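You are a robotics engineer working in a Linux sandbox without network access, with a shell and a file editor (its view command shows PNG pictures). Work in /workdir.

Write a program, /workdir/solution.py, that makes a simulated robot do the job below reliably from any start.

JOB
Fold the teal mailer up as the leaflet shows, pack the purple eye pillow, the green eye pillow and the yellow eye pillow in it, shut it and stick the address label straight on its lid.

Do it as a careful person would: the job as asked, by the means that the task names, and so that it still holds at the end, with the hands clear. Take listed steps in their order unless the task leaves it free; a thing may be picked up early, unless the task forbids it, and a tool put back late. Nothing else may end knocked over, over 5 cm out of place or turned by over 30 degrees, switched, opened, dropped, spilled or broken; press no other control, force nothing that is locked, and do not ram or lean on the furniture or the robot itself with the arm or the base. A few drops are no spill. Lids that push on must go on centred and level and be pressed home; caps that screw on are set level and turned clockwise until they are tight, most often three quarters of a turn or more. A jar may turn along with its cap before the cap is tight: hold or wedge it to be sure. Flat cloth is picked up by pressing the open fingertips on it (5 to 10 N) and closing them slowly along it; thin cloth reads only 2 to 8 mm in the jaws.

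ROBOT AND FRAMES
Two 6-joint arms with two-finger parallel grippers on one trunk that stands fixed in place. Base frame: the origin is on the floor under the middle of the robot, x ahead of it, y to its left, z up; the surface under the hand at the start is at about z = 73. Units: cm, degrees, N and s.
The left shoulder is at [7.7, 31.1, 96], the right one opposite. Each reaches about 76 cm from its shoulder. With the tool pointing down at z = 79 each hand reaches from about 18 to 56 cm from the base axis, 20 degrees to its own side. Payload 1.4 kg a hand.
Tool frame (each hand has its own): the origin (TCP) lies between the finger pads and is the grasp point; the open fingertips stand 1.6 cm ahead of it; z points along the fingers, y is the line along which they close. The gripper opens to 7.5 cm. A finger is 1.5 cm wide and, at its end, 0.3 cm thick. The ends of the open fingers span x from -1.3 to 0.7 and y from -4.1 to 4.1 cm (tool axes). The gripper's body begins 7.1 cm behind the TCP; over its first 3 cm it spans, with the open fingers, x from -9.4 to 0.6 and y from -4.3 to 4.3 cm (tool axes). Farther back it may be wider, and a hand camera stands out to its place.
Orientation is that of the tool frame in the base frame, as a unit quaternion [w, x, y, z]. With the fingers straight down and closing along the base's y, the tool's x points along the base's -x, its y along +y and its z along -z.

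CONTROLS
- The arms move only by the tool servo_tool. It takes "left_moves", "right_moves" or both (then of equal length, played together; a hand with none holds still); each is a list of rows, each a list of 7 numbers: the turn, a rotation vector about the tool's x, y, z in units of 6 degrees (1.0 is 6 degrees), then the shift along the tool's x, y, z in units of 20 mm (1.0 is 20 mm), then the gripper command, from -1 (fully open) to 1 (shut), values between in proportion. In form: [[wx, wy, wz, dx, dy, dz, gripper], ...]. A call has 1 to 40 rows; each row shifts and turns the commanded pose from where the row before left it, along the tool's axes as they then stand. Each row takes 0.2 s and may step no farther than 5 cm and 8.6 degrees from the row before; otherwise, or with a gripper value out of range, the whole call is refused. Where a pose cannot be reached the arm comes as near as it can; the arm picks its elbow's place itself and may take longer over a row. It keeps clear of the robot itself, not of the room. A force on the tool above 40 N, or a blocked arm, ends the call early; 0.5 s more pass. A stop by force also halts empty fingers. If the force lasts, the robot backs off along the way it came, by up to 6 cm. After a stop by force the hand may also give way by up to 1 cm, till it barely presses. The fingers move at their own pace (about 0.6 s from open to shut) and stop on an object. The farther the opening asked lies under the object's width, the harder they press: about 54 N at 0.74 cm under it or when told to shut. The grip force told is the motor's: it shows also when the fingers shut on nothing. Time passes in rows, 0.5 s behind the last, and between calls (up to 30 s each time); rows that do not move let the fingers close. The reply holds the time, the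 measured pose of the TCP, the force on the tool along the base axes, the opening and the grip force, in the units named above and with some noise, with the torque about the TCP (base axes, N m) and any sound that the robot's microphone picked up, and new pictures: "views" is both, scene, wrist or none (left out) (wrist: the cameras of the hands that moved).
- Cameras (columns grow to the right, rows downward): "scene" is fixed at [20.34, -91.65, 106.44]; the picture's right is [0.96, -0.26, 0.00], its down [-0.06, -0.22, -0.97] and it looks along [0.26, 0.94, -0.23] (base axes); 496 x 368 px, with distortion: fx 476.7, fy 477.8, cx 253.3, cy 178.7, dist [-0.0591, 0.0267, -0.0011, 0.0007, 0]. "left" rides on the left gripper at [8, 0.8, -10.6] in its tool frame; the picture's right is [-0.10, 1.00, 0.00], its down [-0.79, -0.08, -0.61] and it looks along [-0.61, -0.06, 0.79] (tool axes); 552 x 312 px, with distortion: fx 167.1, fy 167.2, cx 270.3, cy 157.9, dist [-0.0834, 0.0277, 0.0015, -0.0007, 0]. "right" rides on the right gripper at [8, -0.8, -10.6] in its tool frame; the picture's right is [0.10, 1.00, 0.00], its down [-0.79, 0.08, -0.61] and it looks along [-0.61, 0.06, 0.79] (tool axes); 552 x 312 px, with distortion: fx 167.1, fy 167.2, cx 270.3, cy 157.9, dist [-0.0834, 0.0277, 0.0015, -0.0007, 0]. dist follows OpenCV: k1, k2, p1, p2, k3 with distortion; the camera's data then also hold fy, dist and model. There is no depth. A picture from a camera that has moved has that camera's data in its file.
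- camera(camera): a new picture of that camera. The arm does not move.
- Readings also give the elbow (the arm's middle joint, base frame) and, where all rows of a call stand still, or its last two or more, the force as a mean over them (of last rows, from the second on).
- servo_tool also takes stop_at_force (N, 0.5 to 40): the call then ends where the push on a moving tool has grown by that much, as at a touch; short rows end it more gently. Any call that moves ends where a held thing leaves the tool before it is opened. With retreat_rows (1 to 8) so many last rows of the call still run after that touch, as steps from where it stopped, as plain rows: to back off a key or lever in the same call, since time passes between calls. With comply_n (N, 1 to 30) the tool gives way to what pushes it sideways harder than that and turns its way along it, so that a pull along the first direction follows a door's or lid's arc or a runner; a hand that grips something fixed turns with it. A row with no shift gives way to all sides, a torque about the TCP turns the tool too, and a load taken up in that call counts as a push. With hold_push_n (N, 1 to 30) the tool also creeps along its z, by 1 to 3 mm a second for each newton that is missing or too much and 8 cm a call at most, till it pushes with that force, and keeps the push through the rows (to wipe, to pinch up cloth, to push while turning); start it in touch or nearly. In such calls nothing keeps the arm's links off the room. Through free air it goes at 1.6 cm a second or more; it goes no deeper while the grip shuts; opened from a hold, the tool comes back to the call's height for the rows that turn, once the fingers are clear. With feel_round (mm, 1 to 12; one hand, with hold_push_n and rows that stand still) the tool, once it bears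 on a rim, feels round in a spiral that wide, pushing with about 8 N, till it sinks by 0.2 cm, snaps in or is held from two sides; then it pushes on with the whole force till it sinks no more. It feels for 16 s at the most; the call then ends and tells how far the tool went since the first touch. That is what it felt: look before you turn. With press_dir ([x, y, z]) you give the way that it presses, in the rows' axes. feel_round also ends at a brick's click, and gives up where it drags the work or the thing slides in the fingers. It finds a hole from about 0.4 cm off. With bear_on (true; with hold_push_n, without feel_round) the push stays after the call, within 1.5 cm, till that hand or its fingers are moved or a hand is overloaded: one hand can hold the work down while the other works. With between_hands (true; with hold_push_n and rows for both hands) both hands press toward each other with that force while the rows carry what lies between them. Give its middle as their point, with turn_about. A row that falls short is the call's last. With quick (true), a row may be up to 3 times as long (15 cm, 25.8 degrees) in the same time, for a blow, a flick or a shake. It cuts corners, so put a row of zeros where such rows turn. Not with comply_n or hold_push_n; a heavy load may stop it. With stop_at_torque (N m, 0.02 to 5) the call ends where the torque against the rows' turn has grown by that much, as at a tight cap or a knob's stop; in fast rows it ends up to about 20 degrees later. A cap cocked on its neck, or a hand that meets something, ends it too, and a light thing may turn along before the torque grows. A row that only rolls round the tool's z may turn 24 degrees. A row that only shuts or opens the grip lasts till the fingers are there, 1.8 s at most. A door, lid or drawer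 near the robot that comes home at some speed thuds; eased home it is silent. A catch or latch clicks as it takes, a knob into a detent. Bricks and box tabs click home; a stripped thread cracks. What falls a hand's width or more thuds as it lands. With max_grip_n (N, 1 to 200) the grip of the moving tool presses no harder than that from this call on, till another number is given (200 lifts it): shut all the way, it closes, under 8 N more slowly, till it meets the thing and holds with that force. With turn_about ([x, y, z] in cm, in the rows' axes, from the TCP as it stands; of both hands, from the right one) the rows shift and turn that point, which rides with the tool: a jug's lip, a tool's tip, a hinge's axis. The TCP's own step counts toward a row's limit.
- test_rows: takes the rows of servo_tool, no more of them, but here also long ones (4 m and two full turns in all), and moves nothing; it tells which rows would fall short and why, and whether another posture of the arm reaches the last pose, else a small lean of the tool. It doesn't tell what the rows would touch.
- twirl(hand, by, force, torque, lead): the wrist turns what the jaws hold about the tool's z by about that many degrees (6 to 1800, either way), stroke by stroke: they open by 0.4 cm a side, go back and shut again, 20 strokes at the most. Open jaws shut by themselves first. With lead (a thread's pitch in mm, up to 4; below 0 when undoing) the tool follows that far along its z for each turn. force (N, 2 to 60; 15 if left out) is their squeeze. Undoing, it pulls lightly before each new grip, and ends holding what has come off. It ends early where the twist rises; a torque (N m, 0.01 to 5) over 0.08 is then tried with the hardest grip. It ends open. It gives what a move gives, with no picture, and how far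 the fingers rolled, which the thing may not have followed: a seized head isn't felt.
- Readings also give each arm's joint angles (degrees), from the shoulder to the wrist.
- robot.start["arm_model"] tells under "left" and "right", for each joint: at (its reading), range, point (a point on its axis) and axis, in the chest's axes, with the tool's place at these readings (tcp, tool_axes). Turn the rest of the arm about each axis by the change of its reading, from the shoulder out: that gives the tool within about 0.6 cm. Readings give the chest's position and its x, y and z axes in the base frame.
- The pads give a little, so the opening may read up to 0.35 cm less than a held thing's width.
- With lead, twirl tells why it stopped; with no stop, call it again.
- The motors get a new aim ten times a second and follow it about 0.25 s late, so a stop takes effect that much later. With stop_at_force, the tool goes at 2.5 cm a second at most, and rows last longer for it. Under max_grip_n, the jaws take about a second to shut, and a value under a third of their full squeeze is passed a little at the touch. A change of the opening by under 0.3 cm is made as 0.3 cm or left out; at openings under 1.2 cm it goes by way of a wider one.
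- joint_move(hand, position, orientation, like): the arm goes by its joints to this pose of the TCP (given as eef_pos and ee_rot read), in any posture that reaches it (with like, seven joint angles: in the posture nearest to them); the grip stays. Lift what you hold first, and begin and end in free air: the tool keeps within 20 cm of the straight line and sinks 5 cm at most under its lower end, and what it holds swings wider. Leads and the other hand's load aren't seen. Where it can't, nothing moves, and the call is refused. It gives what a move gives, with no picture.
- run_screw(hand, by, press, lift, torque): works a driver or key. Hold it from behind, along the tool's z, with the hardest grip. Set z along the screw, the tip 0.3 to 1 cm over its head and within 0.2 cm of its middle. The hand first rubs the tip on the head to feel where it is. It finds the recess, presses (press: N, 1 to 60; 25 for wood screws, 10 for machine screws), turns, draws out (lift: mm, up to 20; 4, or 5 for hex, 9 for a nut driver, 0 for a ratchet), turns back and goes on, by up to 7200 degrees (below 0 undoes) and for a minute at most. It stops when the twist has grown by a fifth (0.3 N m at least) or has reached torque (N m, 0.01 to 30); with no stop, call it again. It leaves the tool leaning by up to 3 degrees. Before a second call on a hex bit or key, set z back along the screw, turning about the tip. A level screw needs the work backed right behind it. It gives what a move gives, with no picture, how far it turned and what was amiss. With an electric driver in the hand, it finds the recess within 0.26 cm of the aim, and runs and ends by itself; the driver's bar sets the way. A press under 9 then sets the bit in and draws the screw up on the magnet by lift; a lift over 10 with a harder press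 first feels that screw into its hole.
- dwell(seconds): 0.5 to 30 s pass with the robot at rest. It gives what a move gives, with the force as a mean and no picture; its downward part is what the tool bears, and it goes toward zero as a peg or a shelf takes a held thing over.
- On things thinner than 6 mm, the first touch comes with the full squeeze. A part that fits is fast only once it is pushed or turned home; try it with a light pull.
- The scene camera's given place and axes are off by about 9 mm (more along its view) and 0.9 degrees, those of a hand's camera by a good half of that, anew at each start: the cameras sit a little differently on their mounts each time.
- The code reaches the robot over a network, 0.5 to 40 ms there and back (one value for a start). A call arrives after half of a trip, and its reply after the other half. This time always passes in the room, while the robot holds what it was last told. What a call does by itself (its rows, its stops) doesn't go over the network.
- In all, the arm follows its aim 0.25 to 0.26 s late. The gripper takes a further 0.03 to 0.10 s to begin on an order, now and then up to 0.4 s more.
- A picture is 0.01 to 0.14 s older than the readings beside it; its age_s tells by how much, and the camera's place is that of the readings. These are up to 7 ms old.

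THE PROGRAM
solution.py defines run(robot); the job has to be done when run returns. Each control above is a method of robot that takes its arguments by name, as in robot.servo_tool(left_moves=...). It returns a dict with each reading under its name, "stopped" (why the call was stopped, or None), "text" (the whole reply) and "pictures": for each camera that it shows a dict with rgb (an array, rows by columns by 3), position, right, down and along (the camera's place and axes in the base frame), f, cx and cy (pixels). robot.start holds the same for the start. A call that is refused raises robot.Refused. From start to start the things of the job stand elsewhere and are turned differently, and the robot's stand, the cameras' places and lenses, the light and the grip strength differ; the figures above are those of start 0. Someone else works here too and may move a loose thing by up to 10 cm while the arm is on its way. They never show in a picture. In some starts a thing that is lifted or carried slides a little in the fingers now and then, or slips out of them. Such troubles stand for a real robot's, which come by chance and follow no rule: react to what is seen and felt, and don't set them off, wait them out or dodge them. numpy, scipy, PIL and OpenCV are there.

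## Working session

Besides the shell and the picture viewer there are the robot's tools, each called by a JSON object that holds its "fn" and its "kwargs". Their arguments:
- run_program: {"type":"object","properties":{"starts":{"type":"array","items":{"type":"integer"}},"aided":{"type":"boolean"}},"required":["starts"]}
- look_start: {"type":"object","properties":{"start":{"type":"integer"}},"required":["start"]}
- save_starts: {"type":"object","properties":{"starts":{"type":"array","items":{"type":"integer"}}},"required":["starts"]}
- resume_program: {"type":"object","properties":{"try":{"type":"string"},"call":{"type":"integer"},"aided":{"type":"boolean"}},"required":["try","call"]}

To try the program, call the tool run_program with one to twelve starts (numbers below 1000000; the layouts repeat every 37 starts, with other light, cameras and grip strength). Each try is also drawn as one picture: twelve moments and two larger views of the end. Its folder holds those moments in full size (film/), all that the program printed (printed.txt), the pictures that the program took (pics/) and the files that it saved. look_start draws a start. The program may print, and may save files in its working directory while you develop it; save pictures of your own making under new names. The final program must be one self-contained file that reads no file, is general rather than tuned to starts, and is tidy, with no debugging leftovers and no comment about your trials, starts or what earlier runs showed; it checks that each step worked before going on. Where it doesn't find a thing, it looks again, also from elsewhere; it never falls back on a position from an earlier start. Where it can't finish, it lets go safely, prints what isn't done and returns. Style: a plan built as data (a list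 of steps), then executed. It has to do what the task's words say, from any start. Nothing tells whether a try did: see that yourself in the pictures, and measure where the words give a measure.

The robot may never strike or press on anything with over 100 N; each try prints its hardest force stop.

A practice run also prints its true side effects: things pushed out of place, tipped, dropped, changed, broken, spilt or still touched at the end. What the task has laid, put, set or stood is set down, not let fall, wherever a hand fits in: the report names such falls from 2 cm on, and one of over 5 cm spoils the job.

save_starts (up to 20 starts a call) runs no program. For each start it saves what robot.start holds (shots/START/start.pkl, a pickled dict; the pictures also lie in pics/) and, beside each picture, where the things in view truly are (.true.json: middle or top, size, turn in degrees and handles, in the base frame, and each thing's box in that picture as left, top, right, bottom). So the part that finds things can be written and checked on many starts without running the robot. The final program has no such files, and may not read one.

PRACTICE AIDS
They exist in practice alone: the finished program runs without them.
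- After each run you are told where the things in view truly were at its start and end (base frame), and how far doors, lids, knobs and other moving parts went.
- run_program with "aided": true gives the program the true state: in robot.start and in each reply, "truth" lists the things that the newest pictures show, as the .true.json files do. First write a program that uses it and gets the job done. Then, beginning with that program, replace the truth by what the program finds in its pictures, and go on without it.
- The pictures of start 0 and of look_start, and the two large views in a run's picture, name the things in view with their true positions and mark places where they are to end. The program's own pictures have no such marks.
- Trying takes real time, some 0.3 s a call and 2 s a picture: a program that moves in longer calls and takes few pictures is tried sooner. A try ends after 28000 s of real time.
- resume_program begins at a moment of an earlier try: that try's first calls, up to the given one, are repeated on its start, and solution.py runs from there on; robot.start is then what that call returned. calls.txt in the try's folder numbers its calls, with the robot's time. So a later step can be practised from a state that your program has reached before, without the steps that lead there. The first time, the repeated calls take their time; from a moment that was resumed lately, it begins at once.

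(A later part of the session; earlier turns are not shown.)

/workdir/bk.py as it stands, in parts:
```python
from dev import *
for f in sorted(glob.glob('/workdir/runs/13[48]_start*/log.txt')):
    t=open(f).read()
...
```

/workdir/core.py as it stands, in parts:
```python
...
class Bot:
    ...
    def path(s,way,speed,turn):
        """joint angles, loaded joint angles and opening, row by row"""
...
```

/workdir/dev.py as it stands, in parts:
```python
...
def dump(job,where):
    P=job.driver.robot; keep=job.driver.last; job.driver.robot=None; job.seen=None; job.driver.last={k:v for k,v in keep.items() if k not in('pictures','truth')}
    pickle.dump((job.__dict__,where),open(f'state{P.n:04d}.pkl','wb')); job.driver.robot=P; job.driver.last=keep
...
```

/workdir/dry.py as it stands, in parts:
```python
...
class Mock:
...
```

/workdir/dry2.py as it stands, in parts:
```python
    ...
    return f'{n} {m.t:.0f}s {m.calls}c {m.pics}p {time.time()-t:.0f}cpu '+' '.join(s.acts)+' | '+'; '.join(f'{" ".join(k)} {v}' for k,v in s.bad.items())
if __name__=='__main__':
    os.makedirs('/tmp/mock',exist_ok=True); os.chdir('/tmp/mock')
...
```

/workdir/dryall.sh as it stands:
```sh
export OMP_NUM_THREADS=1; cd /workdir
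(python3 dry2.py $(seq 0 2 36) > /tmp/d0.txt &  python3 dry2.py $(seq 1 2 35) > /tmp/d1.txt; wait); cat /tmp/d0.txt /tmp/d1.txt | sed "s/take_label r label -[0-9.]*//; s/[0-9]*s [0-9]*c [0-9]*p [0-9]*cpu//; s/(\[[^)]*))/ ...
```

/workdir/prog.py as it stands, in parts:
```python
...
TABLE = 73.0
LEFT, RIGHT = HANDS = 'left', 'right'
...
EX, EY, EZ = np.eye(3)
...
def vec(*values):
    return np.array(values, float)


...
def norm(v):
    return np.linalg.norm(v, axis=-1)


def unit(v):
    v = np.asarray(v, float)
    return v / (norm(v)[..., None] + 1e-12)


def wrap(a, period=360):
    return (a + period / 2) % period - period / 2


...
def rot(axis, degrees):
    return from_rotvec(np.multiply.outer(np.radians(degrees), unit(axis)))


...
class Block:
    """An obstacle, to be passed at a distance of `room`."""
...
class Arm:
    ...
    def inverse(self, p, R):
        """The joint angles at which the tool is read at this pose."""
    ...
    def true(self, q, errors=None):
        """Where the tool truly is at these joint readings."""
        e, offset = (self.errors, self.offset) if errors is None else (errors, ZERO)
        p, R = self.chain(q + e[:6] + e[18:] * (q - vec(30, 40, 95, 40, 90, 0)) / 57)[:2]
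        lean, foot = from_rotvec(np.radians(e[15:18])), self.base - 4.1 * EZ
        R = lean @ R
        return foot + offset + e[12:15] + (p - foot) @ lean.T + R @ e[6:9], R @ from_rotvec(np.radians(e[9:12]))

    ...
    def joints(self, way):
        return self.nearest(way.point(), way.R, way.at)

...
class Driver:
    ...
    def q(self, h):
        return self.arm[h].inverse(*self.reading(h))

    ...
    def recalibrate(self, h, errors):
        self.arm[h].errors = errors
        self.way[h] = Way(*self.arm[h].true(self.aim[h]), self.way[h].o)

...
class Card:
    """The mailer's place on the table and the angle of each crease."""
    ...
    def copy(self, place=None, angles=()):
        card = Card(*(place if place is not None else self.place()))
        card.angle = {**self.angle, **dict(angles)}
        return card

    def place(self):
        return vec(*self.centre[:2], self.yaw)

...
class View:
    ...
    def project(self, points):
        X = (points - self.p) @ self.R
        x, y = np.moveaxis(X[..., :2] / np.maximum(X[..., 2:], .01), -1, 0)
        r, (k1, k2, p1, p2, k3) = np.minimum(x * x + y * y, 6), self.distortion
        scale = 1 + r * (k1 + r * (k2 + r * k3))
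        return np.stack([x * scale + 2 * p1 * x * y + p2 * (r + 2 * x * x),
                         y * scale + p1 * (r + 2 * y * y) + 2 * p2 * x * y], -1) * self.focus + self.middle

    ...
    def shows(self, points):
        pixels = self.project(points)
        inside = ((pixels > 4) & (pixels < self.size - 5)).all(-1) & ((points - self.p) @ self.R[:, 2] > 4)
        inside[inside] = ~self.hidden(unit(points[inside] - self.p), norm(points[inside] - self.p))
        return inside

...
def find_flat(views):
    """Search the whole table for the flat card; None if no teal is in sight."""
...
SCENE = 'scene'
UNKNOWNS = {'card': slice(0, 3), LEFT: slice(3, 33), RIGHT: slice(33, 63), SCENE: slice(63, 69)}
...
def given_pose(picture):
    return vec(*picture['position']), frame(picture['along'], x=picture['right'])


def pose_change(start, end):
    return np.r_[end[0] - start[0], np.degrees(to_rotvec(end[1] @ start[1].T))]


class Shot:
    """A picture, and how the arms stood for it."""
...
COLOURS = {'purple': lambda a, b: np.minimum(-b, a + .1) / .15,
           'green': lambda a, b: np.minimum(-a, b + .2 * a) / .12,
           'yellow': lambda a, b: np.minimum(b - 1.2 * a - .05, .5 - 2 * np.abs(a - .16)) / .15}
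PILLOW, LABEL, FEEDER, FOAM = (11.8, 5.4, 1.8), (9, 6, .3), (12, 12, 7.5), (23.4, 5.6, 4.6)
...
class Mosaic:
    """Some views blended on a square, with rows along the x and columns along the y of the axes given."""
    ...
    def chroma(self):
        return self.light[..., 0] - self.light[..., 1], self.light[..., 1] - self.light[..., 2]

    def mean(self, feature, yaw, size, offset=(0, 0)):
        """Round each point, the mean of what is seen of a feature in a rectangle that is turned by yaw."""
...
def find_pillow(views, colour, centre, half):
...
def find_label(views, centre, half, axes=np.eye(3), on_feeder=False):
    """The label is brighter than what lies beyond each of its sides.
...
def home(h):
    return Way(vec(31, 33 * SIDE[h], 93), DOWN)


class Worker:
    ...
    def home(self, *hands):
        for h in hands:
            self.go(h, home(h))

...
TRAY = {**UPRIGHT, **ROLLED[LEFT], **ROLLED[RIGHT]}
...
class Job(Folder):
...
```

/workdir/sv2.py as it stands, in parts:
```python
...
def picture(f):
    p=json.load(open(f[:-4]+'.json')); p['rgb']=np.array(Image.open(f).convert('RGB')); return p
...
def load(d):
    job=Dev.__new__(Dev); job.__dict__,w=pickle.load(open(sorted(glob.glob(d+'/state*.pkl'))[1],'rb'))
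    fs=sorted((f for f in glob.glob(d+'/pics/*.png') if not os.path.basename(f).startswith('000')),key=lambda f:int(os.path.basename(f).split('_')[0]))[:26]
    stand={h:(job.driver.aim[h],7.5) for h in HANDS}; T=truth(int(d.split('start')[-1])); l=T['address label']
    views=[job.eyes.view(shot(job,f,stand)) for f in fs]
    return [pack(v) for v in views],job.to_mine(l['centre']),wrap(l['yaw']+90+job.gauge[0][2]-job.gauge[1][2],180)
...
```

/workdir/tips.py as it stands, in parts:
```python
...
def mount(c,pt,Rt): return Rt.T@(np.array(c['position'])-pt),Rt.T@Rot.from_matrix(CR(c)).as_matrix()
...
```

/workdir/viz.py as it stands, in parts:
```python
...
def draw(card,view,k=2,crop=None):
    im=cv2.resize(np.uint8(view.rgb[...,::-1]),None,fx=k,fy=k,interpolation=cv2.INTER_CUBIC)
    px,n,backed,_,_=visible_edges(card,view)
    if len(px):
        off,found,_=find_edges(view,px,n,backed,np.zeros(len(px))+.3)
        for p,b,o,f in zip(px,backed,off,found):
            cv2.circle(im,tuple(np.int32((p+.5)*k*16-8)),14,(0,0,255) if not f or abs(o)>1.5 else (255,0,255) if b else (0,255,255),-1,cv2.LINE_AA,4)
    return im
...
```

```bash
cd /workdir && cat > rs.py <<'E'
"""rs.py DIR... : replay the survey of a run from its pictures; cache the calibration. load(d) -> Rec"""
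import os; os.environ['OMP_NUM_THREADS']='1'; os.environ['OPENBLAS_NUM_THREADS']='1'
import prog; from prog import *; import json,glob,pickle,sys,time; from dry import Mock
cv2.setNumThreads(1)
class Rec:
    def __init__(s,d):
        s.d=d='/workdir/runs/'+d.replace('_','_start') if not d.startswith('/') else d; s.n=int(d.split('start')[-1]); s.name=d.split('/')[-1].replace('start','')
        s.files=sorted(glob.glob(d+'/pics/*.png'),key=lambda f:int(f.split('/')[-1].split('_')[0])); s.job=Job(Mock(s.n%37))
        s.num=[int(f.split('/')[-1].split('_')[0]) for f in s.files]; s.cam=[f.split('_')[-1][:-4] for f in s.files]
        pat=['scene','left','right']+['left']*10+['right']*10+['left','right','scene']
        s.first=next((i for i in range(6) if s.cam[i:i+26]==pat),None)
        s.stand={h:(s.job.arm[h].joints(home(h)),7.5) for h in HANDS}
    def shot(s,i,o=7.5):
        f=s.files[i]; cam=s.cam[i]; pic=json.load(open(f[:-3]+'json')); pic['rgb']=cv2.imread(f)[...,::-1].copy()
        sh=Shot(s.job.driver,cam,pic); sh.stand=dict(s.stand)
        if cam!=SCENE:
            eye,axes=given_pose(pic); off,turn=s.job.eyes.mount[cam]; R=axes@turn.T; sh.stand[cam]=(s.job.arm[cam].inverse(eye-R@off,R),o)
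        return sh
    def survey_shots(s): return [s.shot(i) for i in range(s.first,s.first+26)]
    def calibrate(s):
        f=s.d+'/calib.pkl'; e=s.job.eyes
        if not os.path.exists(f):
            shots=s.survey_shots(); card=find_flat([e.view(x) for x in shots[-3:]]); card,agree=e.calibrate(shots[::-1],card)
            pickle.dump((e.errors,e.covariance,card.place(),sum(agree)),open(f,'wb'))
        e.errors,e.covariance,place,s.agree=pickle.load(open(f,'rb')); s.card=Card(*place)
        for h in HANDS: s.job.driver.recalibrate(h,e.errors[UNKNOWNS[h]][:-6])
        return s
    def views(s): return [s.job.eyes.view(x) for x in s.survey_shots()]
    def view(s,num,o=7.5): return s.job.eyes.view(s.shot(s.num.index(num),o))
def load(d): return Rec(d).calibrate()
def cached(): return sorted(f.split('/')[-2].replace('start','') for f in glob.glob('/workdir/runs/*/calib.pkl'))
if __name__=='__main__':
    for d in sys.argv[1:]:
        t=time.time(); r=Rec(d)
        if r.first is None: print(d,'no survey'); continue
        try: r.calibrate(); print(r.name,r.agree,r.card.place().round(1),f'{time.time()-t:.0f}s',flush=True)
        except Exception as e: print(d,'fail',repr(e))
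E
python3 rs.py 139_223 139_228
python3 - <<'E'
import glob,os
seen={}
for d in sorted(glob.glob('/workdir/runs/*_start*'),reverse=True):
    fs=sorted(glob.glob(d+'/pics/*.png'),key=lambda f:int(f.split('/')[-1].split('_')[0])); cam=[f.split('_')[-1][:-4] for f in fs]
    pat=['scene','left','right']+['left']*10+['right']*10+['left','right','scene']
    if any(cam[i:i+26]==pat for i in range(6)):
        n=int(d.split('start')[-1])
        if n not in seen or len(fs)>seen[n][1]: seen[n]=(d.split('/')[-1].replace('start',''),len(fs))
L=[v[0] for v in seen.values()]; print(len(L)); open('/workdir/surv.txt','w').write('\n'.join(L)+'\n'); print(' '.join(f'{a}:{b}' for a,b in seen.values()))
E
```

```text
139_223 26 [ 39.7   2.5 -20.7] 5s
139_228 25 [42.1 -7.2 -0.2] 5s
76
139_247:159 139_245:174 139_242:189 139_238:158 139_229:147 139_228:147 139_227:184 139_226:164 139_225:148 139_224:147 139_223:185 139_222:153 137_210:162 137_208:92 137_204:192 137_201:58 137_211:150 137_209:157 137_207:146 137_206:154 137_205:65 137_203:150 137_202:157 137_200:167 134_36:159 134_35:195 134_34:180 134_32:169 134_142:181 134_139:163 134_133:175 134_131:176 134_130:161 134_126:164 134_119:158 134_112:172 124_94:166 124_90:173 124_31:188 124_29:183 124_28:193 124_25:173 124_24:170 124_22:190 124_21:167 124_19:148 124_18:152 124_15:182 106_63:212 106_60:223 106_57:71 106_54:134 106_53:78 106_50:182 106_48:166 106_47:184 106_46:222 106_44:176 106_41:168 106_40:186 097_9:197 097_7:186 097_4:137 097_3:215 097_17:107 097_16:46 097_14:174 097_13:60 097_11:210 097_10:187 091_5:200 080_30:124 091_12:142 080_33:96 089_27:120 089_2:104
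```

```bash
cd /workdir && cat surv.txt | xargs -P2 -n10 python3 rs.py 2>&1 | tr '\n' ';' | cut -c1-3000
```

```text
139_223 26 [ 39.7   2.5 -20.7] 0s;139_247 26 [ 33.1 -12.6  16.1] 5s;139_222 26 [ 36.4 -10.    4.3] 5s;137_210 26 [ 33.4 -12.1  17. ] 5s;139_245 26 [ 43.8  -8.3 -27.2] 5s;137_208 26 [ 44.2  -7.7 -26.9] 5s;139_242 26 [26.8 -0.9 -4.2] 5s;137_204 26 [ 40.6 -10.7   0.2] 5s;139_238 26 [ 31.5  -2.8 -29.1] 5s;139_229 26 [32.5  4.6  7.5] 5s;139_228 25 [42.1 -7.2 -0.2] 0s;137_201 26 [ 31.6  -3.7 -29. ] 5s;137_211 24 [ 35.5 -18.4   3.2] 5s;139_227 26 [ 35.5   0.5 -10.3] 5s;137_209 26 [39.6 -7.9 17.5] 5s;139_226 26 [39.3 -2.7 27.5] 5s;139_225 26 [ 34.9 -10.8 -10.6] 5s;137_207 26 [ 29.2 -10.5  17.6] 5s;139_224 26 [ 35.1 -10.1  14.3] 5s;137_206 26 [ 41.7   3.7 -19.8] 5s;137_205 25 [26.7 -1.5 -3.8] 5s;134_133 26 [ 29.4 -10.7  17.4] 5s;137_203 25 [40.5 -1.   0.7] 5s;134_131 26 [26.5 -1.2 -3.7] 5s;137_202 26 [ 29.9 -16.3   0.3] 5s;134_130 26 [ 40.6 -10.6   0.2] 5s;137_200 26 [39.2 -1.7 12.5] 5s;134_126 26 [39.1 -2.2 12. ] 5s;134_36 25 [ 32.4  -8.9 -20.2] 5s;134_119 26 [31.7  3.8  5.8] 5s;134_35 26 [ 39.5   0.4 -34.5] 5s;134_112 26 [ 39.8   2.8 -20.4] 5s;124_94 26 [26.5 -1.5 -4.3] 4s;134_34 26 [ 38.7  -6.6 -24.2] 5s;124_90 26 [ 31.6  -3.1 -28.9] 4s;134_32 26 [30.8  7.5 16. ] 4s;124_31 25 [ 42.5  -0.8 -14.4] 4s;134_142 25 [ 42.2  -2.4 -16. ] 4s;124_29 26 [32.9 -8.  20.1] 4s;134_139 26 [ 39.5 -12.  -20.2] 4s;124_28 26 [ 39.5 -12.2 -20.8] 4s;106_57 25 [26.5 -1.2 -4.3] 4s;124_25 26 [ 33.3 -12.6  16.3] 5s;106_54 26 [ 29.8 -16.2   0.5] 4s;106_53 26 [ 31.3  -3.9 -28.9] 4s;124_24 26 [39.7 -8.  17.3] 5s;106_50 26 [36.4 -2.7 -6.6] 4s;124_22 26 [ 29.3 -11.1  17. ] 4s;106_48 25 [35.3  5.4 31.2] 5s;124_21 26 [ 41.7   4.  -19.3] 5s;106_47 25 [40.  -5.3  8.6] 4s;124_19 26 [ 40.5 -10.5   0.2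] 4s;106_46 25 [ 39.8  -2.5 -18.6] 5s;124_18 25 [40.3 -1.  -0.1] 5s;124_15 26 [39.1 -1.9 12.7] 4s;106_44 25 [32.3  4.   7.7] 5s;106_63 26 [ 35.8 -18.    3.8] 4s;106_41 26 [39.4 -2.  28.3] 5s;106_60 26 [ 44.2  -7.2 -26.5] 4s;106_40 26 [ 34.9 -10.1 -10.3] 4s;097_9 26 [ 39.6  -2.8 -18.4] 5s;091_5 26 [ 35.6   0.7 -10.6] 4s;097_7 26 [32.2  3.8  7.5] 4s;080_30 26 [36.  -0.9  2.4] 5s;097_4 26 [39.3 -2.5 27.2] 5s;091_12 26 [36.3 -7.3 -4.7] 5s;097_3 26 [ 35.1 -11.5 -10.6] 5s;080_33 25 [37.2  3.3 16.8] 5s;097_17 26 [ 30.1 -15.6   0.6] 5s;089_27 26 [31.6 13.1 -1.9] 5s;097_16 26 [ 31.4  -3.6 -29. ] 4s;089_2 25 [ 35.2 -10.   14.2] 5s;097_14 26 [ 42.4  -1.2 -34.4] 5s;097_13 26 [36.7 -2.5 -6.6] 4s;097_11 25 [35.3  5.1 31.3] 4s;097_10 26 [39.8 -4.6  9.4] 5s;
```

```bash
cd /workdir && cat > ts.py <<'E'
"""survey finders against the truth"""
from rs import *; from world import _world; from multiprocessing import Pool
def truth(r):
    card,B=_world(r.n%37); turn=rot(EZ,r.card.place()[2]-card.place()[2])
    return {k:(r.card.centre+turn@(b.centre-card.centre),b.yaw+r.card.place()[2]-card.place()[2]) for k,b in B.items()}
def one(d):
    r=load(d); V=r.views(); T=truth(r); out=[]; last=[0]; S=prog.search
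    def search(*a,**k): x=S(*a,**k); last[0]=x; return x
    prog.search=search
    for name in WHAT:
        if name=='label': find_label(V,vec(50,-36,TABLE+FEEDER[2]),30,on_feeder=True)
        else: find_pillow(V,name,vec(44,22,TABLE+PILLOW[2]/2),38)
        p,yaw,sc=last[0]; out.append((norm((p-T[name][0])[:2]),abs(wrap(yaw-T[name][1],180)),sc))
    prog.search=S
    return out
WHAT=sys.argv[1:] or [*COLOURS,'label']
if __name__=='__main__':
    D=cached(); R=np.array(Pool(2).map(one,D))
    for j,n in enumerate(WHAT):
        x=R[:,j]; print(n,'median',np.median(x,0).round(2),'90%',np.percentile(x[:,:2],90,axis=0).round(2),'low score',np.sort(x[:,2])[:5].round(2))
        print('   ',' '.join(f'{d}:{a:.1f},{b:.0f},{c:.2f}' for d,(a,b,c) in zip(D,x) if a>1.4 or b>7))
E
time python3 ts.py
```

```text
purple median [0.44 0.79 0.71] 90% [0.63 1.76] low score [0.43 0.48 0.59 0.61 0.61]
    
green median [0.52 1.02 0.68] 90% [0.7  2.06] low score [0.43 0.46 0.49 0.53 0.54]
    
yellow median [0.49 1.44 0.71] 90% [0.82 2.98] low score [0.53 0.57 0.58 0.59 0.59]
    097_7:2.3,25,0.57 134_32:1.8,5,0.59
label median [0.3  0.93 1.25] 90% [0.48 2.42] low score [0.47 0.69 0.78 0.82 0.87]
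    134_34:24.2,61,0.47 139_223:22.3,66,0.69
real	6m16.738s
user	10m22.370s
sys	1m20.369s
```

```bash
cd /workdir && cat > m1.py <<'E'
from ts import *
def img(m,k=1): 
    im=np.clip(np.exp(m.light)-10,0,255).astype(np.uint8)[::-1,::-1,::-1]; return cv2.resize(im,(400,400),interpolation=cv2.INTER_CUBIC)
if __name__=='__main__':
    T=[]
    for d in ('139_223','134_34'):
        r=load(d); V=r.views(); t=truth(r)['label']
        T+=[img(Mosaic(V,vec(50,-36,80.5),30,.4)),img(Mosaic(V,t[0],12,.125))]
        if d=='139_223': W=[r.view(n,3) for n in (523,525,527,529)]; T+=[img(Mosaic(W,t[0],12,.125)),img(Mosaic(W[2:3],t[0],12,.125))]; print(t,find_label(W,vec(50,-36,80.5),30,on_feeder=True).__dict__)
        print([ (i,round(float(norm(v.p-t[0])))) for i,v in enumerate(V) if v.shows(t[0][None])[0]])
    r=load('139_228'); 
    for n in (408,410,429,431,433,449,465,471):
        v=r.view(n); c=vec(65.3,34.1,73.9) if n<420 else vec(58.1,32.1,73.9); c+=r.card.centre*(1,1,0)-(41.7,-7.8,0); m=Mosaic([v],c,12,.125)
        f=np.clip(COLOURS['green'](*m.chroma()),0,1); im=img(m); im[:130,:130]=cv2.resize(f[::-1,::-1]*255,(130,130))[...,None]
        b=find_pillow([v],'green',c,15); print(n,b and ((b.centre-c).round(1),b.yaw),v.p.round(0))
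        if n not in (410,471): T.append(im)
    cv2.imwrite('v/a.png',np.vstack([np.hstack(T[i:i+4]) for i in range(0,12,4)]))
E
time python3 m1.py
```

```text
(array([ 49.60908393, -32.14336711,  80.5       ]), np.float64(24.33285728678684)) {'centre': array([ 33.6  , -48.925,  80.5  ]), 'yaw': np.float64(-87.0), 'half': array([4.5 , 3.  , 0.15]), 'room': 2.5, 'R': array([[ 0.05233596,  0.99862953,  0.        ],
       [-0.99862953,  0.05233596,  0.        ],
       [ 0.        ,  0.        ,  1.        ]])}
[(0, 137), (1, 75), (2, 36), (4, 43), (5, 65), (9, 54), (10, 56), (17, 27), (18, 41), (20, 53), (24, 36), (25, 137)]
[(2, 38), (3, 76), (4, 48), (5, 71), (9, 59), (10, 60), (11, 47), (18, 46), (20, 59), (24, 38)]
408 (array([-6.1,  3.3,  0. ]), np.float64(-48.5)) [57. 43. 86.]
410 (array([ 1.8, -1.3,  0. ]), np.float64(-55.0)) [53. 45. 92.]
429 (array([-5.7,  2. ,  0. ]), np.float64(-43.0)) [61. 25. 91.]
431 (array([1.6, 2.1, 0. ]), np.float64(-9.5)) [48. 41. 92.]
433 (array([0.8, 0.4, 0. ]), np.float64(-55.5)) [49. 38. 89.]
449 (array([-3.6,  1.3,  0. ]), np.float64(-60.0)) [52. 41. 92.]
465 (array([-1.7, -1.3,  0. ]), np.float64(-64.0)) [61. 25. 92.]
471 (array([ 0.4, -0.7,  0. ]), np.float64(-60.0)) [59. 45. 93.]
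real	0m9.839s
user	0m9.092s
sys	0m0.686s
```

View /workdir/v/a.png

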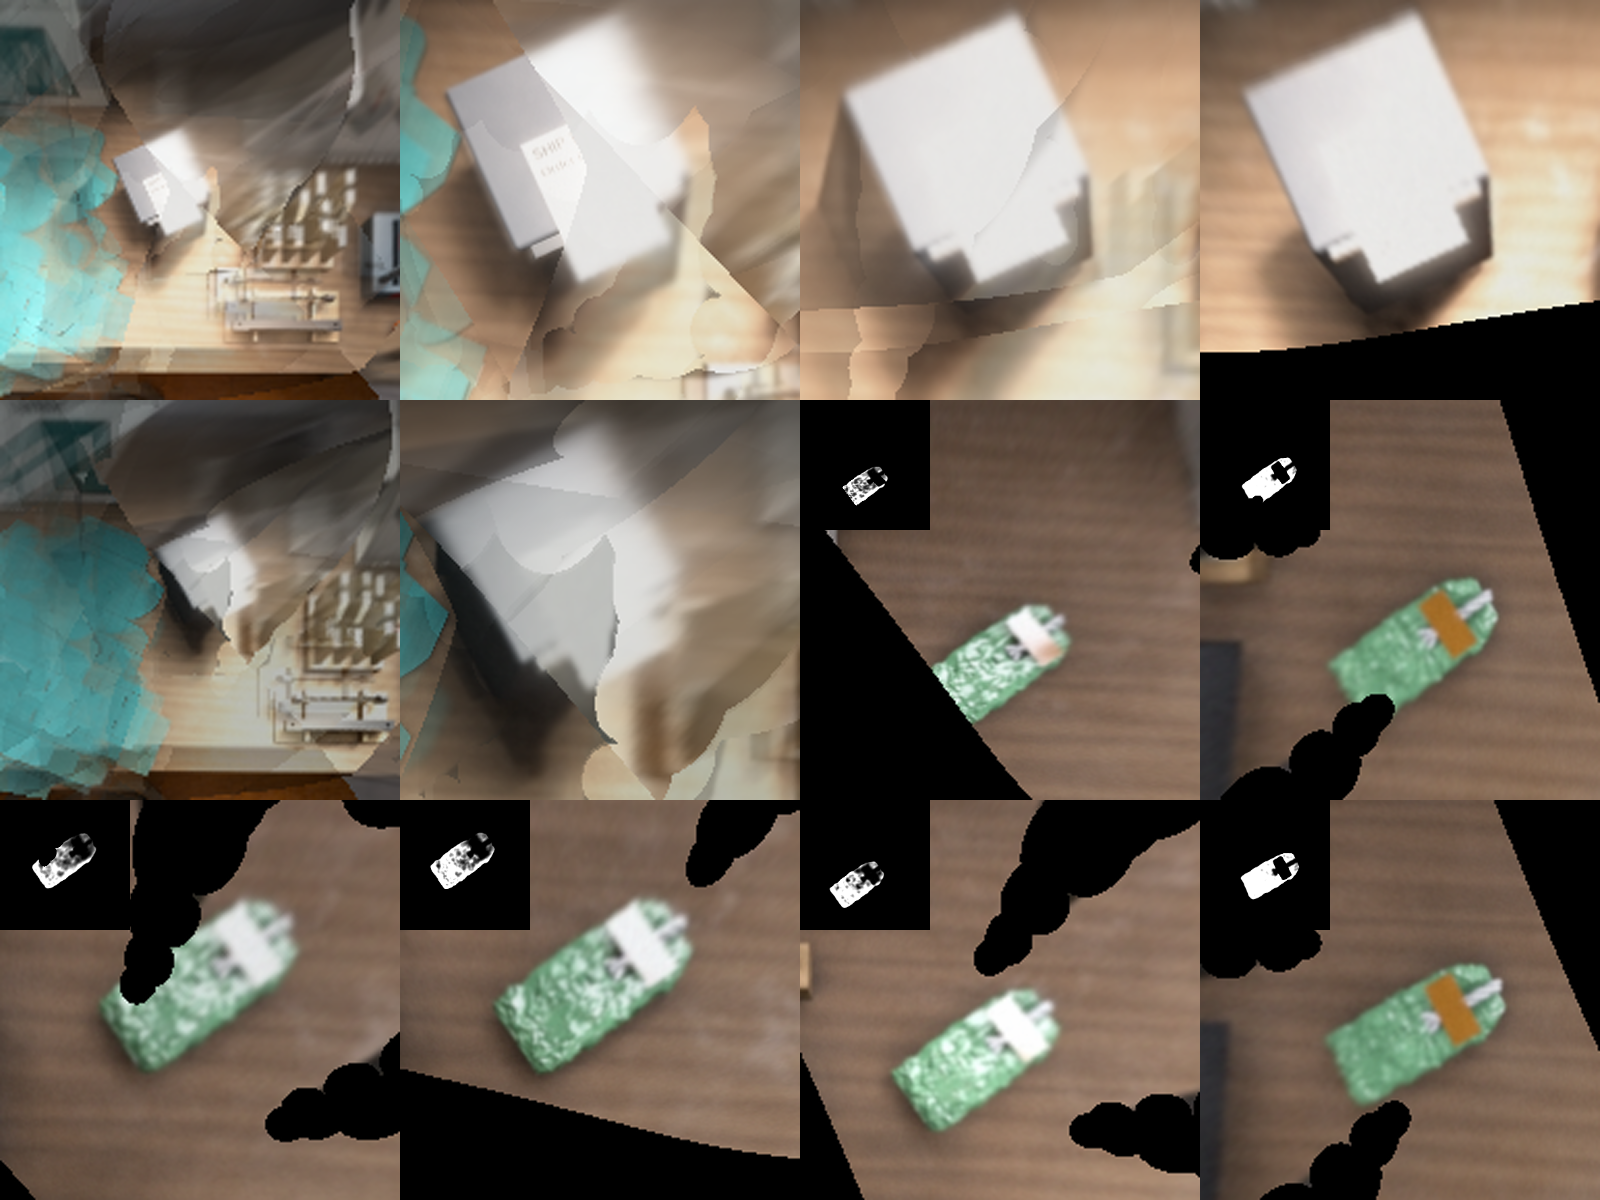

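```bash
cd /workdir && sed -n 1,144p src/2_arms.py; python3 - <<'E'
from rs import *
r=load('139_228')
for n in (385,391,393,400,408,410,421,424,429,431,433,435,449,465,467,471):
    s=r.shot(r.num.index(n)); v=r.view(n); g=given_pose(s.picture); print(n,s.stand[LEFT][0].round(0),v.p.round(1),pose_change(g,(v.p,v.R)).round(1),s.picture['age_s'])
print(r.job.eyes.errors[3:33].round(2))
E
```

```text
# ---------------------------------------------------------------- the arms

STIFFNESS = vec(80, 80, 80, 10, 10, 10)
PLAY = vec(.22, .32, .3, .28, .3, .25)
RANGE = vec((-148, 173), (-88, 118), (22, 175), (-88, 88), (2, 178), (-118, 118))
UPPER, FORE, LINK, WRIST = 26.4, vec(-6, 0, 24.5), 7.39, vec(4.4, 0, 16.63)
FINGER, PALM, MOTOR, CAMERA, JOINT, FOREARM, UPPER_ARM = range(7)
# Spread of the errors of joint zeros, tool shift and turn, shoulder shift and turn, and joint scales.
ERROR_SPREAD = np.repeat([3, .1, .3, .7, .6, .8], [6, 3, 3, 3, 3, 6])


def hand_balls(opening, side):
    """Balls (x, y, z, radius, part) that fill the hand, in the tool frame."""
    balls = []
    for z, back, thick in ((1.3, -.9, .35), (0, -1.6, .6), (-1.5, -2.6, 1), (-3, -4, 1.4), (-4.5, -5.6, 1.9),
                           (-6, -7.6, 2.4)):
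        r = max(thick / 2, .3)
        balls += [(x, k * (opening + thick) / 2, z, r, FINGER)
                  for k in (-1, 1) for x in np.linspace(back + r, .6 - r, max(2, int((.6 - back) / 1.2)))]
    balls += [(x, y, -8.6, 1.6, PALM) for x in (-7.9, -5.5, -3.3, -.9) for y in (-3.3, -1.1, 1.1, 3.3)]
    balls += [(-4.4, 0, z, 3, MOTOR) for z in (-12, -14.5, -17, -19)]
    balls += [(x, 0, -11, 1, CAMERA) for x in (0, 2, 4, 6)] + [(8.5, .8 * side, -11.2, 1.8, CAMERA)]
    return np.array(balls)


class Arm:
    """Kinematics of one arm, both as its motors read it and as it truly stands."""

    def __init__(self, chest, hand):
        self.side = SIDE[hand]
        self.base = vec(*chest) + vec(6, 30 * self.side, 0)
        self.errors, self.offset, self.load = np.zeros(len(ERROR_SPREAD)), ZERO, np.zeros((0, 5))

    def chain(self, q):
        """Tool place and orientation as read, and a point on and the direction of each joint's axis."""
        q, k = np.moveaxis(q, -1, 0), self.side
        R1 = rot(EZ, -k * q[0])
        R2, R3, R4 = (R1 @ rot(EY, a) for a in np.cumsum(q[1:4], 0))
        R = R4 @ rot(EX, k * (90 - q[4])) @ rot(EZ, -k * q[5])
        P2 = self.base + 2 * R1[..., 0]
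        P3 = P2 + UPPER * R2[..., 2]
        P4 = P3 + R3 @ FORE
        P5 = P4 + LINK * R4[..., 2]
        points = np.stack([P2 * 0 + self.base, P2, P3, P4, P5, P5], -2)
        axes = np.stack([-k * R1[..., 2], R1[..., 1], R1[..., 1], R1[..., 1], -k * R4[..., 0], -k * R[..., 2]], -2)
        return P5 + R @ WRIST, R, points, axes

    def inverse(self, p, R):
        """The joint angles at which the tool is read at this pose."""
        C, k, fore = p - R @ WRIST - self.base, self.side, norm(FORE)
        yaw = np.degrees(np.arctan2(C[..., 1], C[..., 0]))
        M = rot(EZ, -yaw) @ R
        pitch = np.degrees(np.arctan2(M[..., 0, 2], M[..., 2, 2]) + np.pi / 4) % 360 - 45
        r, z = norm(C[..., :2]) - 2 - LINK * sind(pitch), C[..., 2] - LINK * cosd(pitch)
        bend = np.arccos(np.clip((r * r + z * z - UPPER ** 2 - fore ** 2) / (2 * UPPER * fore), -1, 1))
        q2 = np.degrees(np.arctan2(r, z) - np.arctan2(fore * np.sin(bend), UPPER + fore * np.cos(bend)))
        q3 = np.degrees(bend - np.arctan2(FORE[0], FORE[2]))
        q5 = 90 + k * np.degrees(np.arcsin(np.clip(M[..., 1, 2], -1, 1)))
        q6 = -k * np.degrees(np.arctan2(M[..., 1, 0], M[..., 1, 1]))
        return np.stack([-k * yaw, q2, q3, pitch - q2 - q3, q5, q6], -1)

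    def true(self, q, errors=None):
        """Where the tool truly is at these joint readings."""
        e, offset = (self.errors, self.offset) if errors is None else (errors, ZERO)
        p, R = self.chain(q + e[:6] + e[18:] * (q - vec(30, 40, 95, 40, 90, 0)) / 57)[:2]
        lean, foot = from_rotvec(np.radians(e[15:18])), self.base - 4.1 * EZ
        R = lean @ R
        return foot + offset + e[12:15] + (p - foot) @ lean.T + R @ e[6:9], R @ from_rotvec(np.radians(e[9:12]))

    def solve(self, p, R):
        """The joint readings at which the tool truly has this pose."""
        aim_p, aim_R = p, R
        for _ in range(5):
            q = self.inverse(aim_p, aim_R)
            got_p, got_R = self.true(q)
            aim_p, aim_R = aim_p + p - got_p, R @ flip(got_R) @ aim_R
        return q

    def nearest(self, p, R, at=ZERO):
        """As solve, but within the joints' ranges: the tool point `at` keeps its place and the orientation gives."""
        q, low, high = self.solve(p, R), RANGE[:, 0] + 2.5, RANGE[:, 1] - 2.5
        if ((q >= low) & (q <= high)).all():
            return q
        for _ in range(12):
            q = np.clip(q, low, high)
            (got_p, got_R), (points, axes) = self.true(q), self.chain(q)[2:]
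            place = got_p + got_R @ at
            miss = np.concatenate([p + R @ at - place, 2 * to_rotvec(R @ flip(got_R))], -1)
            J = np.concatenate([np.cross(axes, place[..., None, :] - points), 2 * axes], -1)
            free = np.ones(q.shape, bool)
            for _ in range(3):
                K = J * free[..., None]
                step = np.linalg.solve(K @ flip(K) + .02 * np.eye(6), K @ miss[..., None])[..., 0]
                free &= ~((q <= low) & (step < 0) | (q >= high) & (step > 0))
            q = q + np.clip(np.degrees(step) * free, -15, 15)
        return np.clip(q, low, high)

    def joints(self, way):
        return self.nearest(way.point(), way.R, way.at)

    def miss(self, q, way):
        """By how many cm and degrees the tool misses a waypoint."""
        p, R = self.true(q)
        return norm(way.p - p - R @ way.at), np.degrees(norm(to_rotvec(way.R @ R.T)))

    @staticmethod
    def margin(q):
        return np.minimum(q - RANGE[:, 0], RANGE[:, 1] - q).min(-1)

    def sag(self, q, way, share):
        """How far the soft joints must be commanded beyond q to exert that share of a waypoint's load."""
        p, R, points, axes = self.chain(q)
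        levers = np.cross(axes, (p + R @ way.at)[..., None, :] - points) / 100
        return np.degrees((levers @ way.F + axes @ way.T) * share / STIFFNESS)

    def balls(self, q, opening):
        """Centres, radii and parts of balls that fill the arm."""
        p, R = self.true(q)
        points, axes = (np.moveaxis(a, -2, 0)[..., None, :] for a in self.chain(q)[2:])
        hand, t = np.r_[hand_balls(opening, self.side), self.load], np.linspace(0, 1, 8)[:, None]
        along = unit(points[3] - points[2])
        knee = points[2] + along * 1.4 + np.cross(along, axes[2]) * 5.8
        centres = [p[..., None, :] + hand[:, :3] @ flip(R), points[4] + self.side * 5.45 * axes[4], points[3],
                   knee + (points[3] - knee) * t, points[1] + (points[2] - points[1]) * t]
        return (np.concatenate(centres, -2), np.r_[hand[:, 3], 3.4, 4, [3.3] * 8, [3.8] * 8],
                np.r_[hand[:, 4], JOINT, JOINT, [FOREARM] * 8, [UPPER_ARM] * 8])


def clearance(balls, other=None, card=None, blocks=None, fingers=False):
    """Room to spare at each posture, by obstacle. The fingers may touch the card unless `fingers` is set."""
    C, r, part = balls
    room = {'table': np.where(part > FINGER, C[..., 2] - 1.2, 999) - TABLE,
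            'shelf': np.hypot(np.maximum(C[..., 0] - 16.5, 0), np.maximum(C[..., 2] - 83.4, 0)) - 1.8,
            'shoulder': norm(np.maximum(np.abs(np.abs(C) - vec(8, 30, 90)) - vec(7, 5, 9), 0)) - 1.2}
    room['shelf'][..., part == MOTOR] -= 1
    room['shelf'][..., part >= FOREARM] = room['shoulder'][..., part >= JOINT] = 99
    if other is not None:
        room['arm'] = (norm(C[..., None, :] - other[0]) - other[1]).min(-1) - 2.2
    if card is not None:
        room['card'] = np.where(fingers | (part > FINGER), card.query(C)[0] - .5, 99)
    for name, block in (blocks or {}).items():
        room[name] = block.distance(C) - block.room
    return {name: (d - r).min(-1) for name, d in room.items()}

385 [ 48.  57.  52.  69.  95. -47.] [40.8  5.2 94.4] [-0.8 -0.5 -0.8 -3.2 -3.3  2.7] 0.025
391 [ -7.  65.  44.  46.  73. -44.] [54.9 42.9 87.1] [-0.  -0.2  0.  -0.2 -3.7  2.5] 0.018
393 [ -8.  75.  24.  69.  78. -57.] [54.3 45.8 88.6] [-0.1 -0.2 -0.1  0.3 -3.8  2.7] 0.036
400 [ 15.   9. 102.  74.  89.  12.] [ 22.3  23.2 105.2] [-0.3 -0.5 -1.6 -0.4 -4.9  2.7] 0.038
408 [ -6.  79.  16.  62.  70. -50.] [57.4 42.6 86.5] [ 0.1 -0.2  0.  -0.2 -3.4  2.6] 0.046
410 [ -6.  69.  30.  70.  86. -56.] [52.6 45.2 92. ] [-0.2 -0.2 -0.3  0.3 -4.3  2.7] 0.03
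421 [ -2.  60.  63.  26.  90. -62.] [56.1 43.  86.7] [-0.4 -0.2  0.2 -0.9 -4.4  2.4] 0.043
424 [ -2.  38.  99.  12.  90. -62.] [46.9 42.7 88.8] [-0.5 -0.2  0.1 -0.9 -4.7  2.3] 0.046
429 [ -7.  80.  14.  92.  90. 103.] [60.9 25.5 91.4] [ 0.2  0.6 -0.2  1.2 -3.6  2.7] 0.023
431 [ -2.  65.  42.  77.  89. -48.] [47.7 41.  92. ] [-0.4 -0.3 -0.6  0.7 -4.6  2.7] 0.031
433 [ -6.  65.  42.  58.  84. -16.] [49.  37.7 88.9] [ 0.1 -0.2 -0.5  0.3 -4.1  2.7] 0.016
435 [  2.  77.  18.  83.  93. -71.] [55.8 40.3 92.2] [-0.4 -0.2 -0.3 -0.  -4.5  2.7] 0.019
449 [  0.  74.  24.  87.  90. -63.] [52.1 40.8 91.8] [-0.4 -0.2 -0.5  0.5 -4.5  2.7] 0.041
465 [ -7.  72.  30.  84.  89. 108.] [61.2 25.3 91.7] [ 0.1  0.6 -0.   1.2 -3.7  2.7] 0.041
467 [ -6.  62.  48.  74.  89. 109.] [59.7 23.8 92.6] [-0.   0.5  0.   1.  -3.8  2.7] 0.021
471 [ -4.  66.  40.  70.  89. -99.] [59.5 45.4 92.6] [-0.7  0.   0.2  0.1 -4.3  2.7] 0.035
[-0.22 -1.46  1.52 -4.36  0.14  2.43 -0.01  0.01  0.01 -0.11 -0.1  -0.03
 -0.88 -0.05 -0.33  0.28 -0.17  0.01 -0.04 -0.22 -0.74 -0.54 -0.18 -0.01
 -0.24  0.16  0.28 -0.16 -0.15 -0.05]
```

```bash
cd /workdir && cat viz.py | head -30; cat > m2.py <<'E'
from ts import *; from viz import *
r=load('139_228'); off=r.card.centre*(1,1,0)-(41.7,-7.8,0)
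card=Card(41.1+off[0],-2.7+off[1],-1).copy(angles=TRAY)
B=[Block(vec(46.7,48.5,75.3)+off,1,FOAM),Block(vec(34.3,38.2,73.9)+off,91,PILLOW),Block(vec(58.1,32.1,73.9)+off,-61,PILLOW)]
T=[]
for n in (424,429,431,435,449,465):
    v=r.view(n); im=cv2.resize(draw(card,v),(828,468))
    for b in B:
        C=b.centre+(vec(*itertools.product((-1,1),repeat=3))*b.half)@b.R.T
        for i,j in itertools.combinations(range(8),2):
            if bin(i^j).count('1')==1:
                P=np.linspace(C[i],C[j],12); P=P[(P-v.p)@v.R[:,2]>3]
                if len(P)>1: cv2.polylines(im,[np.int32(v.project(P)*1.5)],False,(255,0,255),1)
    cv2.putText(im,str(n),(5,18),0,.6,(0,255,255),2); T.append(im)
cv2.imwrite('v/a.png',np.vstack([np.hstack(T[i:i+2]) for i in range(0,6,2)]))
E
python3 m2.py
```

```text
from prog import *
def draw(card,view,k=2,crop=None):
    im=cv2.resize(np.uint8(view.rgb[...,::-1]),None,fx=k,fy=k,interpolation=cv2.INTER_CUBIC)
    px,n,backed,_,_=visible_edges(card,view)
    if len(px):
        off,found,_=find_edges(view,px,n,backed,np.zeros(len(px))+.3)
        for p,b,o,f in zip(px,backed,off,found):
            cv2.circle(im,tuple(np.int32((p+.5)*k*16-8)),14,(0,0,255) if not f or abs(o)>1.5 else (255,0,255) if b else (0,255,255),-1,cv2.LINE_AA,4)
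    return im
def sheet(T,cols,size=(552,312),f='/workdir/v/a.png'):
    T=[cv2.resize(t,size,interpolation=cv2.INTER_AREA) for t in T]; T+=[T[0]*0]*(-len(T)%cols)
    cv2.imwrite(f,np.vstack([np.hstack(T[i:i+cols]) for i in range(0,len(T),cols)]))
```

View /workdir/v/a.png

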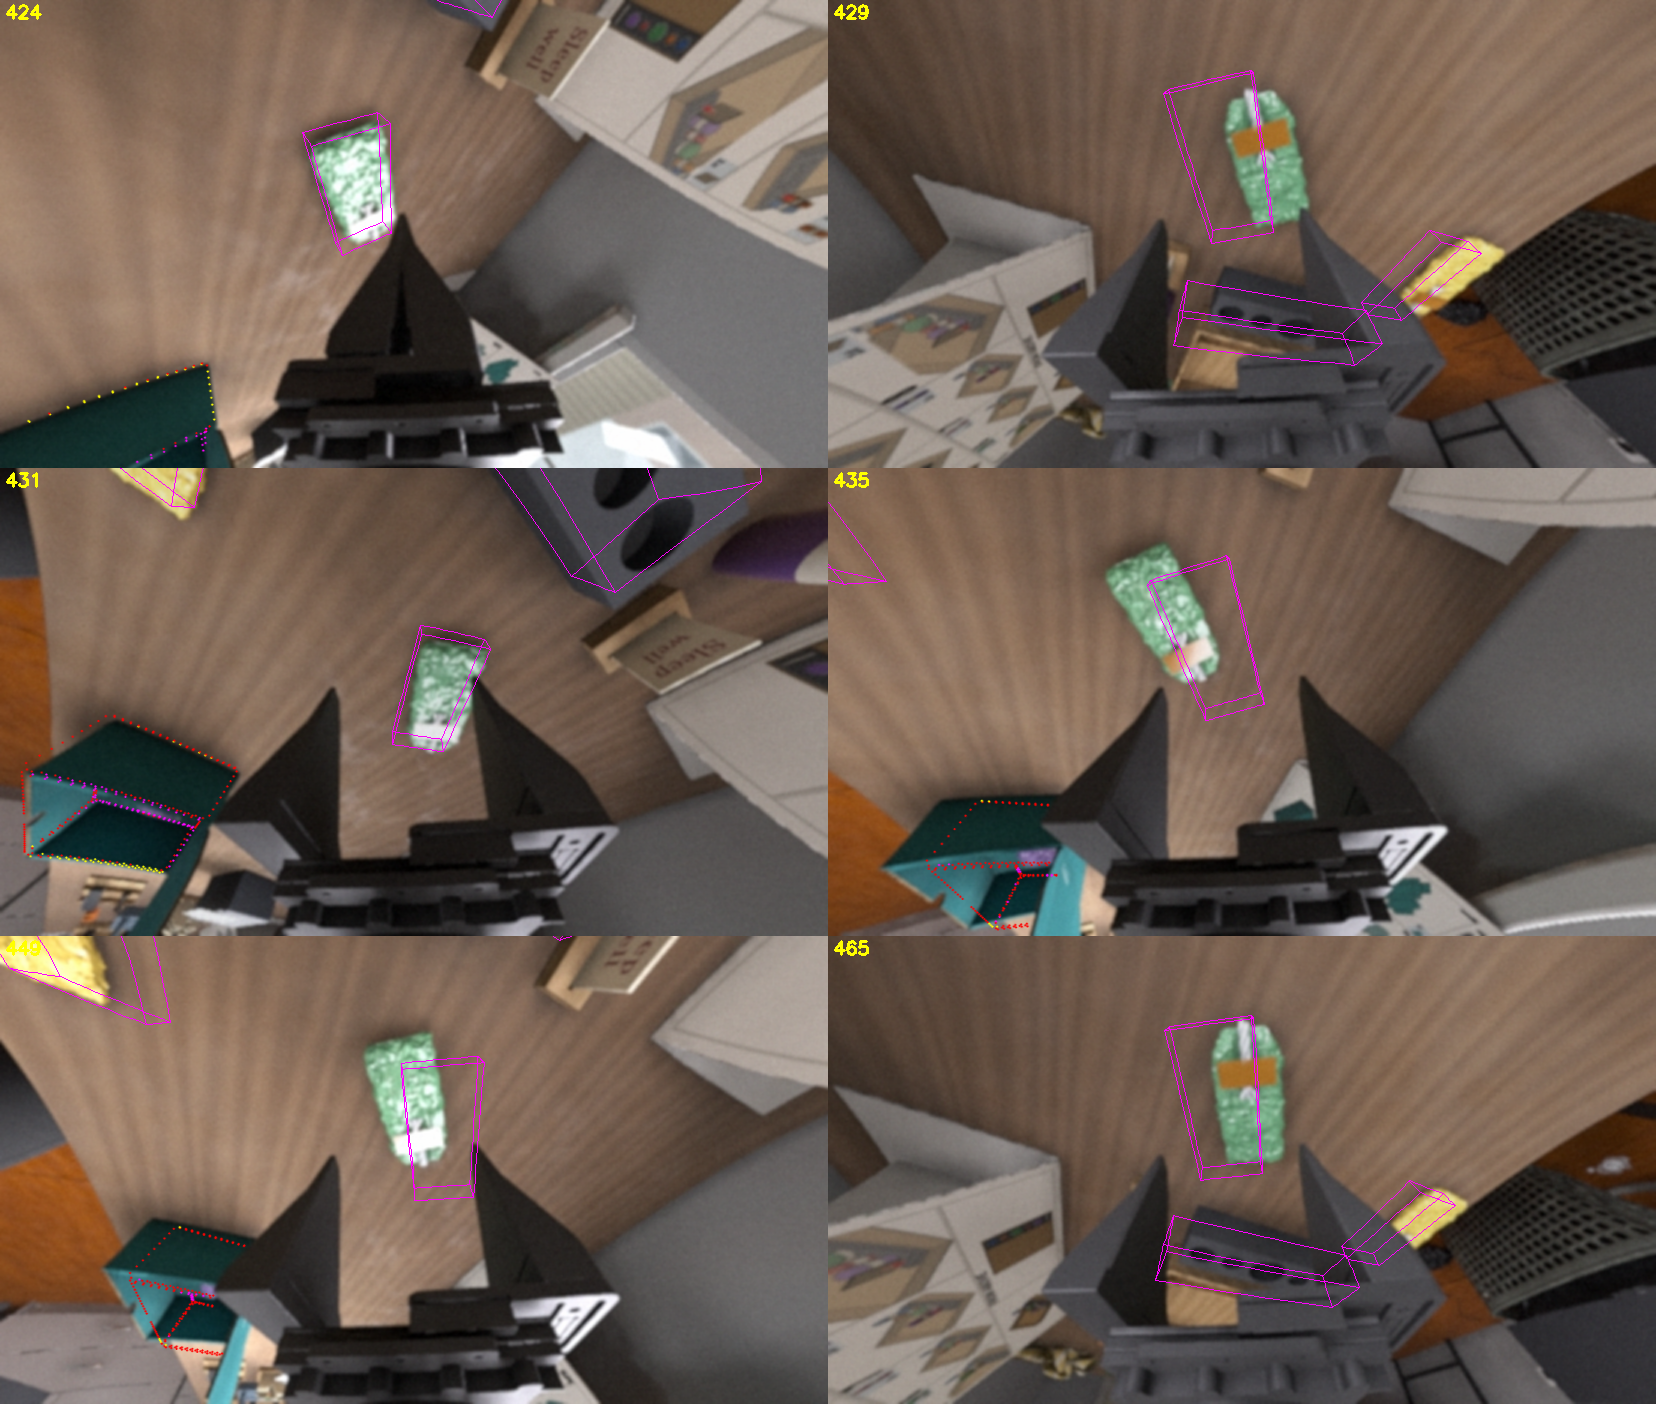

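```bash
cd /workdir && cat > tc.py <<'E'
"""close views of pillows and label against the truth: collect"""
from ts import *
def collect(d):
    r=load(d); T=truth(r); out=[]; done=set()
    for i in range(r.first+26,len(r.files)):
        if r.cam[i]==SCENE or i+1<len(r.files) and r.cam[i+1]==SCENE and r.num[i+1]==r.num[i]+1: continue
        h=r.cam[i]; pic=json.load(open(r.files[i][:-3]+'json')); eye,axes=given_pose(pic); off,turn=r.job.eyes.mount[h]; R=axes@turn.T; q=r.job.arm[h].inverse(eye-R@off,R); p,R=r.job.arm[h].true(q)
        for name in ([*COLOURS] if h==LEFT else ['label']):
            dd=p-T[name][0]
            if name in done: continue
            if name=='label' and norm(dd)<14 and abs(dd[2]-2)<4 or name!='label' and norm(dd[:2])<4.5 and 5<dd[2]<11:
                done.add(name); v=r.view(r.num[i],3 if name=='label' else 7.5); out.append((d,name,r.num[i],q,v,T[name]))
    return out
if __name__=='__main__':
    L=sum(Pool(2).map(collect,cached()),[])
    for x in L: x[4].rgb=np.uint8(x[4].rgb+.5)
    pickle.dump(L,open('/tmp/close.pkl','wb')); print(len(L),collections.Counter(x[1] for x in L))
E
time python3 tc.py
cat > tp.py <<'E'
from ts import *
L=[x for x in pickle.load(open('/tmp/close.pkl','rb')) if x[1]!='label']
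def one(x):
    d,name,n,q,v,(p,yaw)=x; v.rgb=np.float32(v.rgb); b=find_pillow([v],name,p,15)
    if not b: return q[2],99,99,99,99
    e=(b.centre-p); return q[2],*(e@rot(EZ,yaw))[:2],wrap(b.yaw-yaw,180),e@unit((p-(6,30,0))*(1,1,0))
if __name__=='__main__':
    R=np.array(Pool(2).map(one,L)); pickle.dump(R,open('/tmp/R.pkl','wb'))
    for lo,hi in((0,26),(26,31),(31,36),(36,42),(42,50),(50,70),(70,180)):
        x=R[(R[:,0]>=lo)&(R[:,0]<hi)]; y=x[norm(x[:,1:3])<5]
        if len(y): print(lo,hi,len(x),len(y),'radial mean %.2f'%y[:,4].mean(),'median abs',np.median(abs(y[:,1:4]),0).round(2),'90%',np.percentile(abs(y[:,1:4]),90,axis=0).round(2))
    print(' '.join(f'{x[0]}/{x[2]}{x[1][0]}:q{r[0]:.0f},{r[1]:.1f},{r[2]:.1f},{r[3]:.0f}' for x,r in zip(L,R) if abs(r[1])>1.5 or abs(r[2])>.9 or abs(r[3])>8))
E
time python3 tp.py
```

```text
246 Counter({'green': 69, 'yellow': 67, 'purple': 64, 'label': 46})
0 26 12 12 radial mean 0.04 median abs [0.65 0.32 0.47] 90% [2.29 1.01 1.88]
26 31 17 16 radial mean -0.40 median abs [0.37 0.65 0.56] 90% [1.98 1.63 3.17]
31 36 4 4 radial mean 0.17 median abs [0.95 0.23 0.66] 90% [1.03 1.02 3.24]
36 42 3 3 radial mean -0.38 median abs [0.42 0.18 0.4 ] 90% [0.54 0.41 0.71]
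42 50 10 10 radial mean -0.42 median abs [0.29 0.35 0.87] 90% [0.94 0.54 1.53]
50 70 20 20 radial mean 0.10 median abs [0.28 0.14 0.65] 90% [0.67 0.37 1.42]
70 180 134 133 radial mean 0.12 median abs [0.42 0.17 0.63] 90% [0.73 0.41 1.54]
097_3/509y:q23,3.2,-0.3,3 097_9/87y:q33,-0.1,1.4,1 106_40/91y:q24,-0.3,-1.0,-0 106_47/461y:q27,-1.0,-1.9,-0 106_50/88g:q26,5.9,3.0,31 106_60/528g:q27,-0.8,-1.1,-0 124_28/89y:q25,-1.9,-1.2,0 134_131/389p:q145,99.0,99.0,99 134_32/65y:q25,2.3,0.5,-2 137_211/91y:q30,-2.0,-0.4,1 139_223/369y:q29,-0.6,1.4,-0 139_228/78y:q30,-4.0,-1.1,-3 139_228/391g:q44,-4.2,-0.8,2 139_229/369y:q28,0.3,1.0,-1 139_245/452g:q26,2.0,-3.2,-6
real	0m4.599s
user	0m4.815s
sys	0m1.553s

real	0m25.155s
user	0m45.799s
sys	0m2.991s
```

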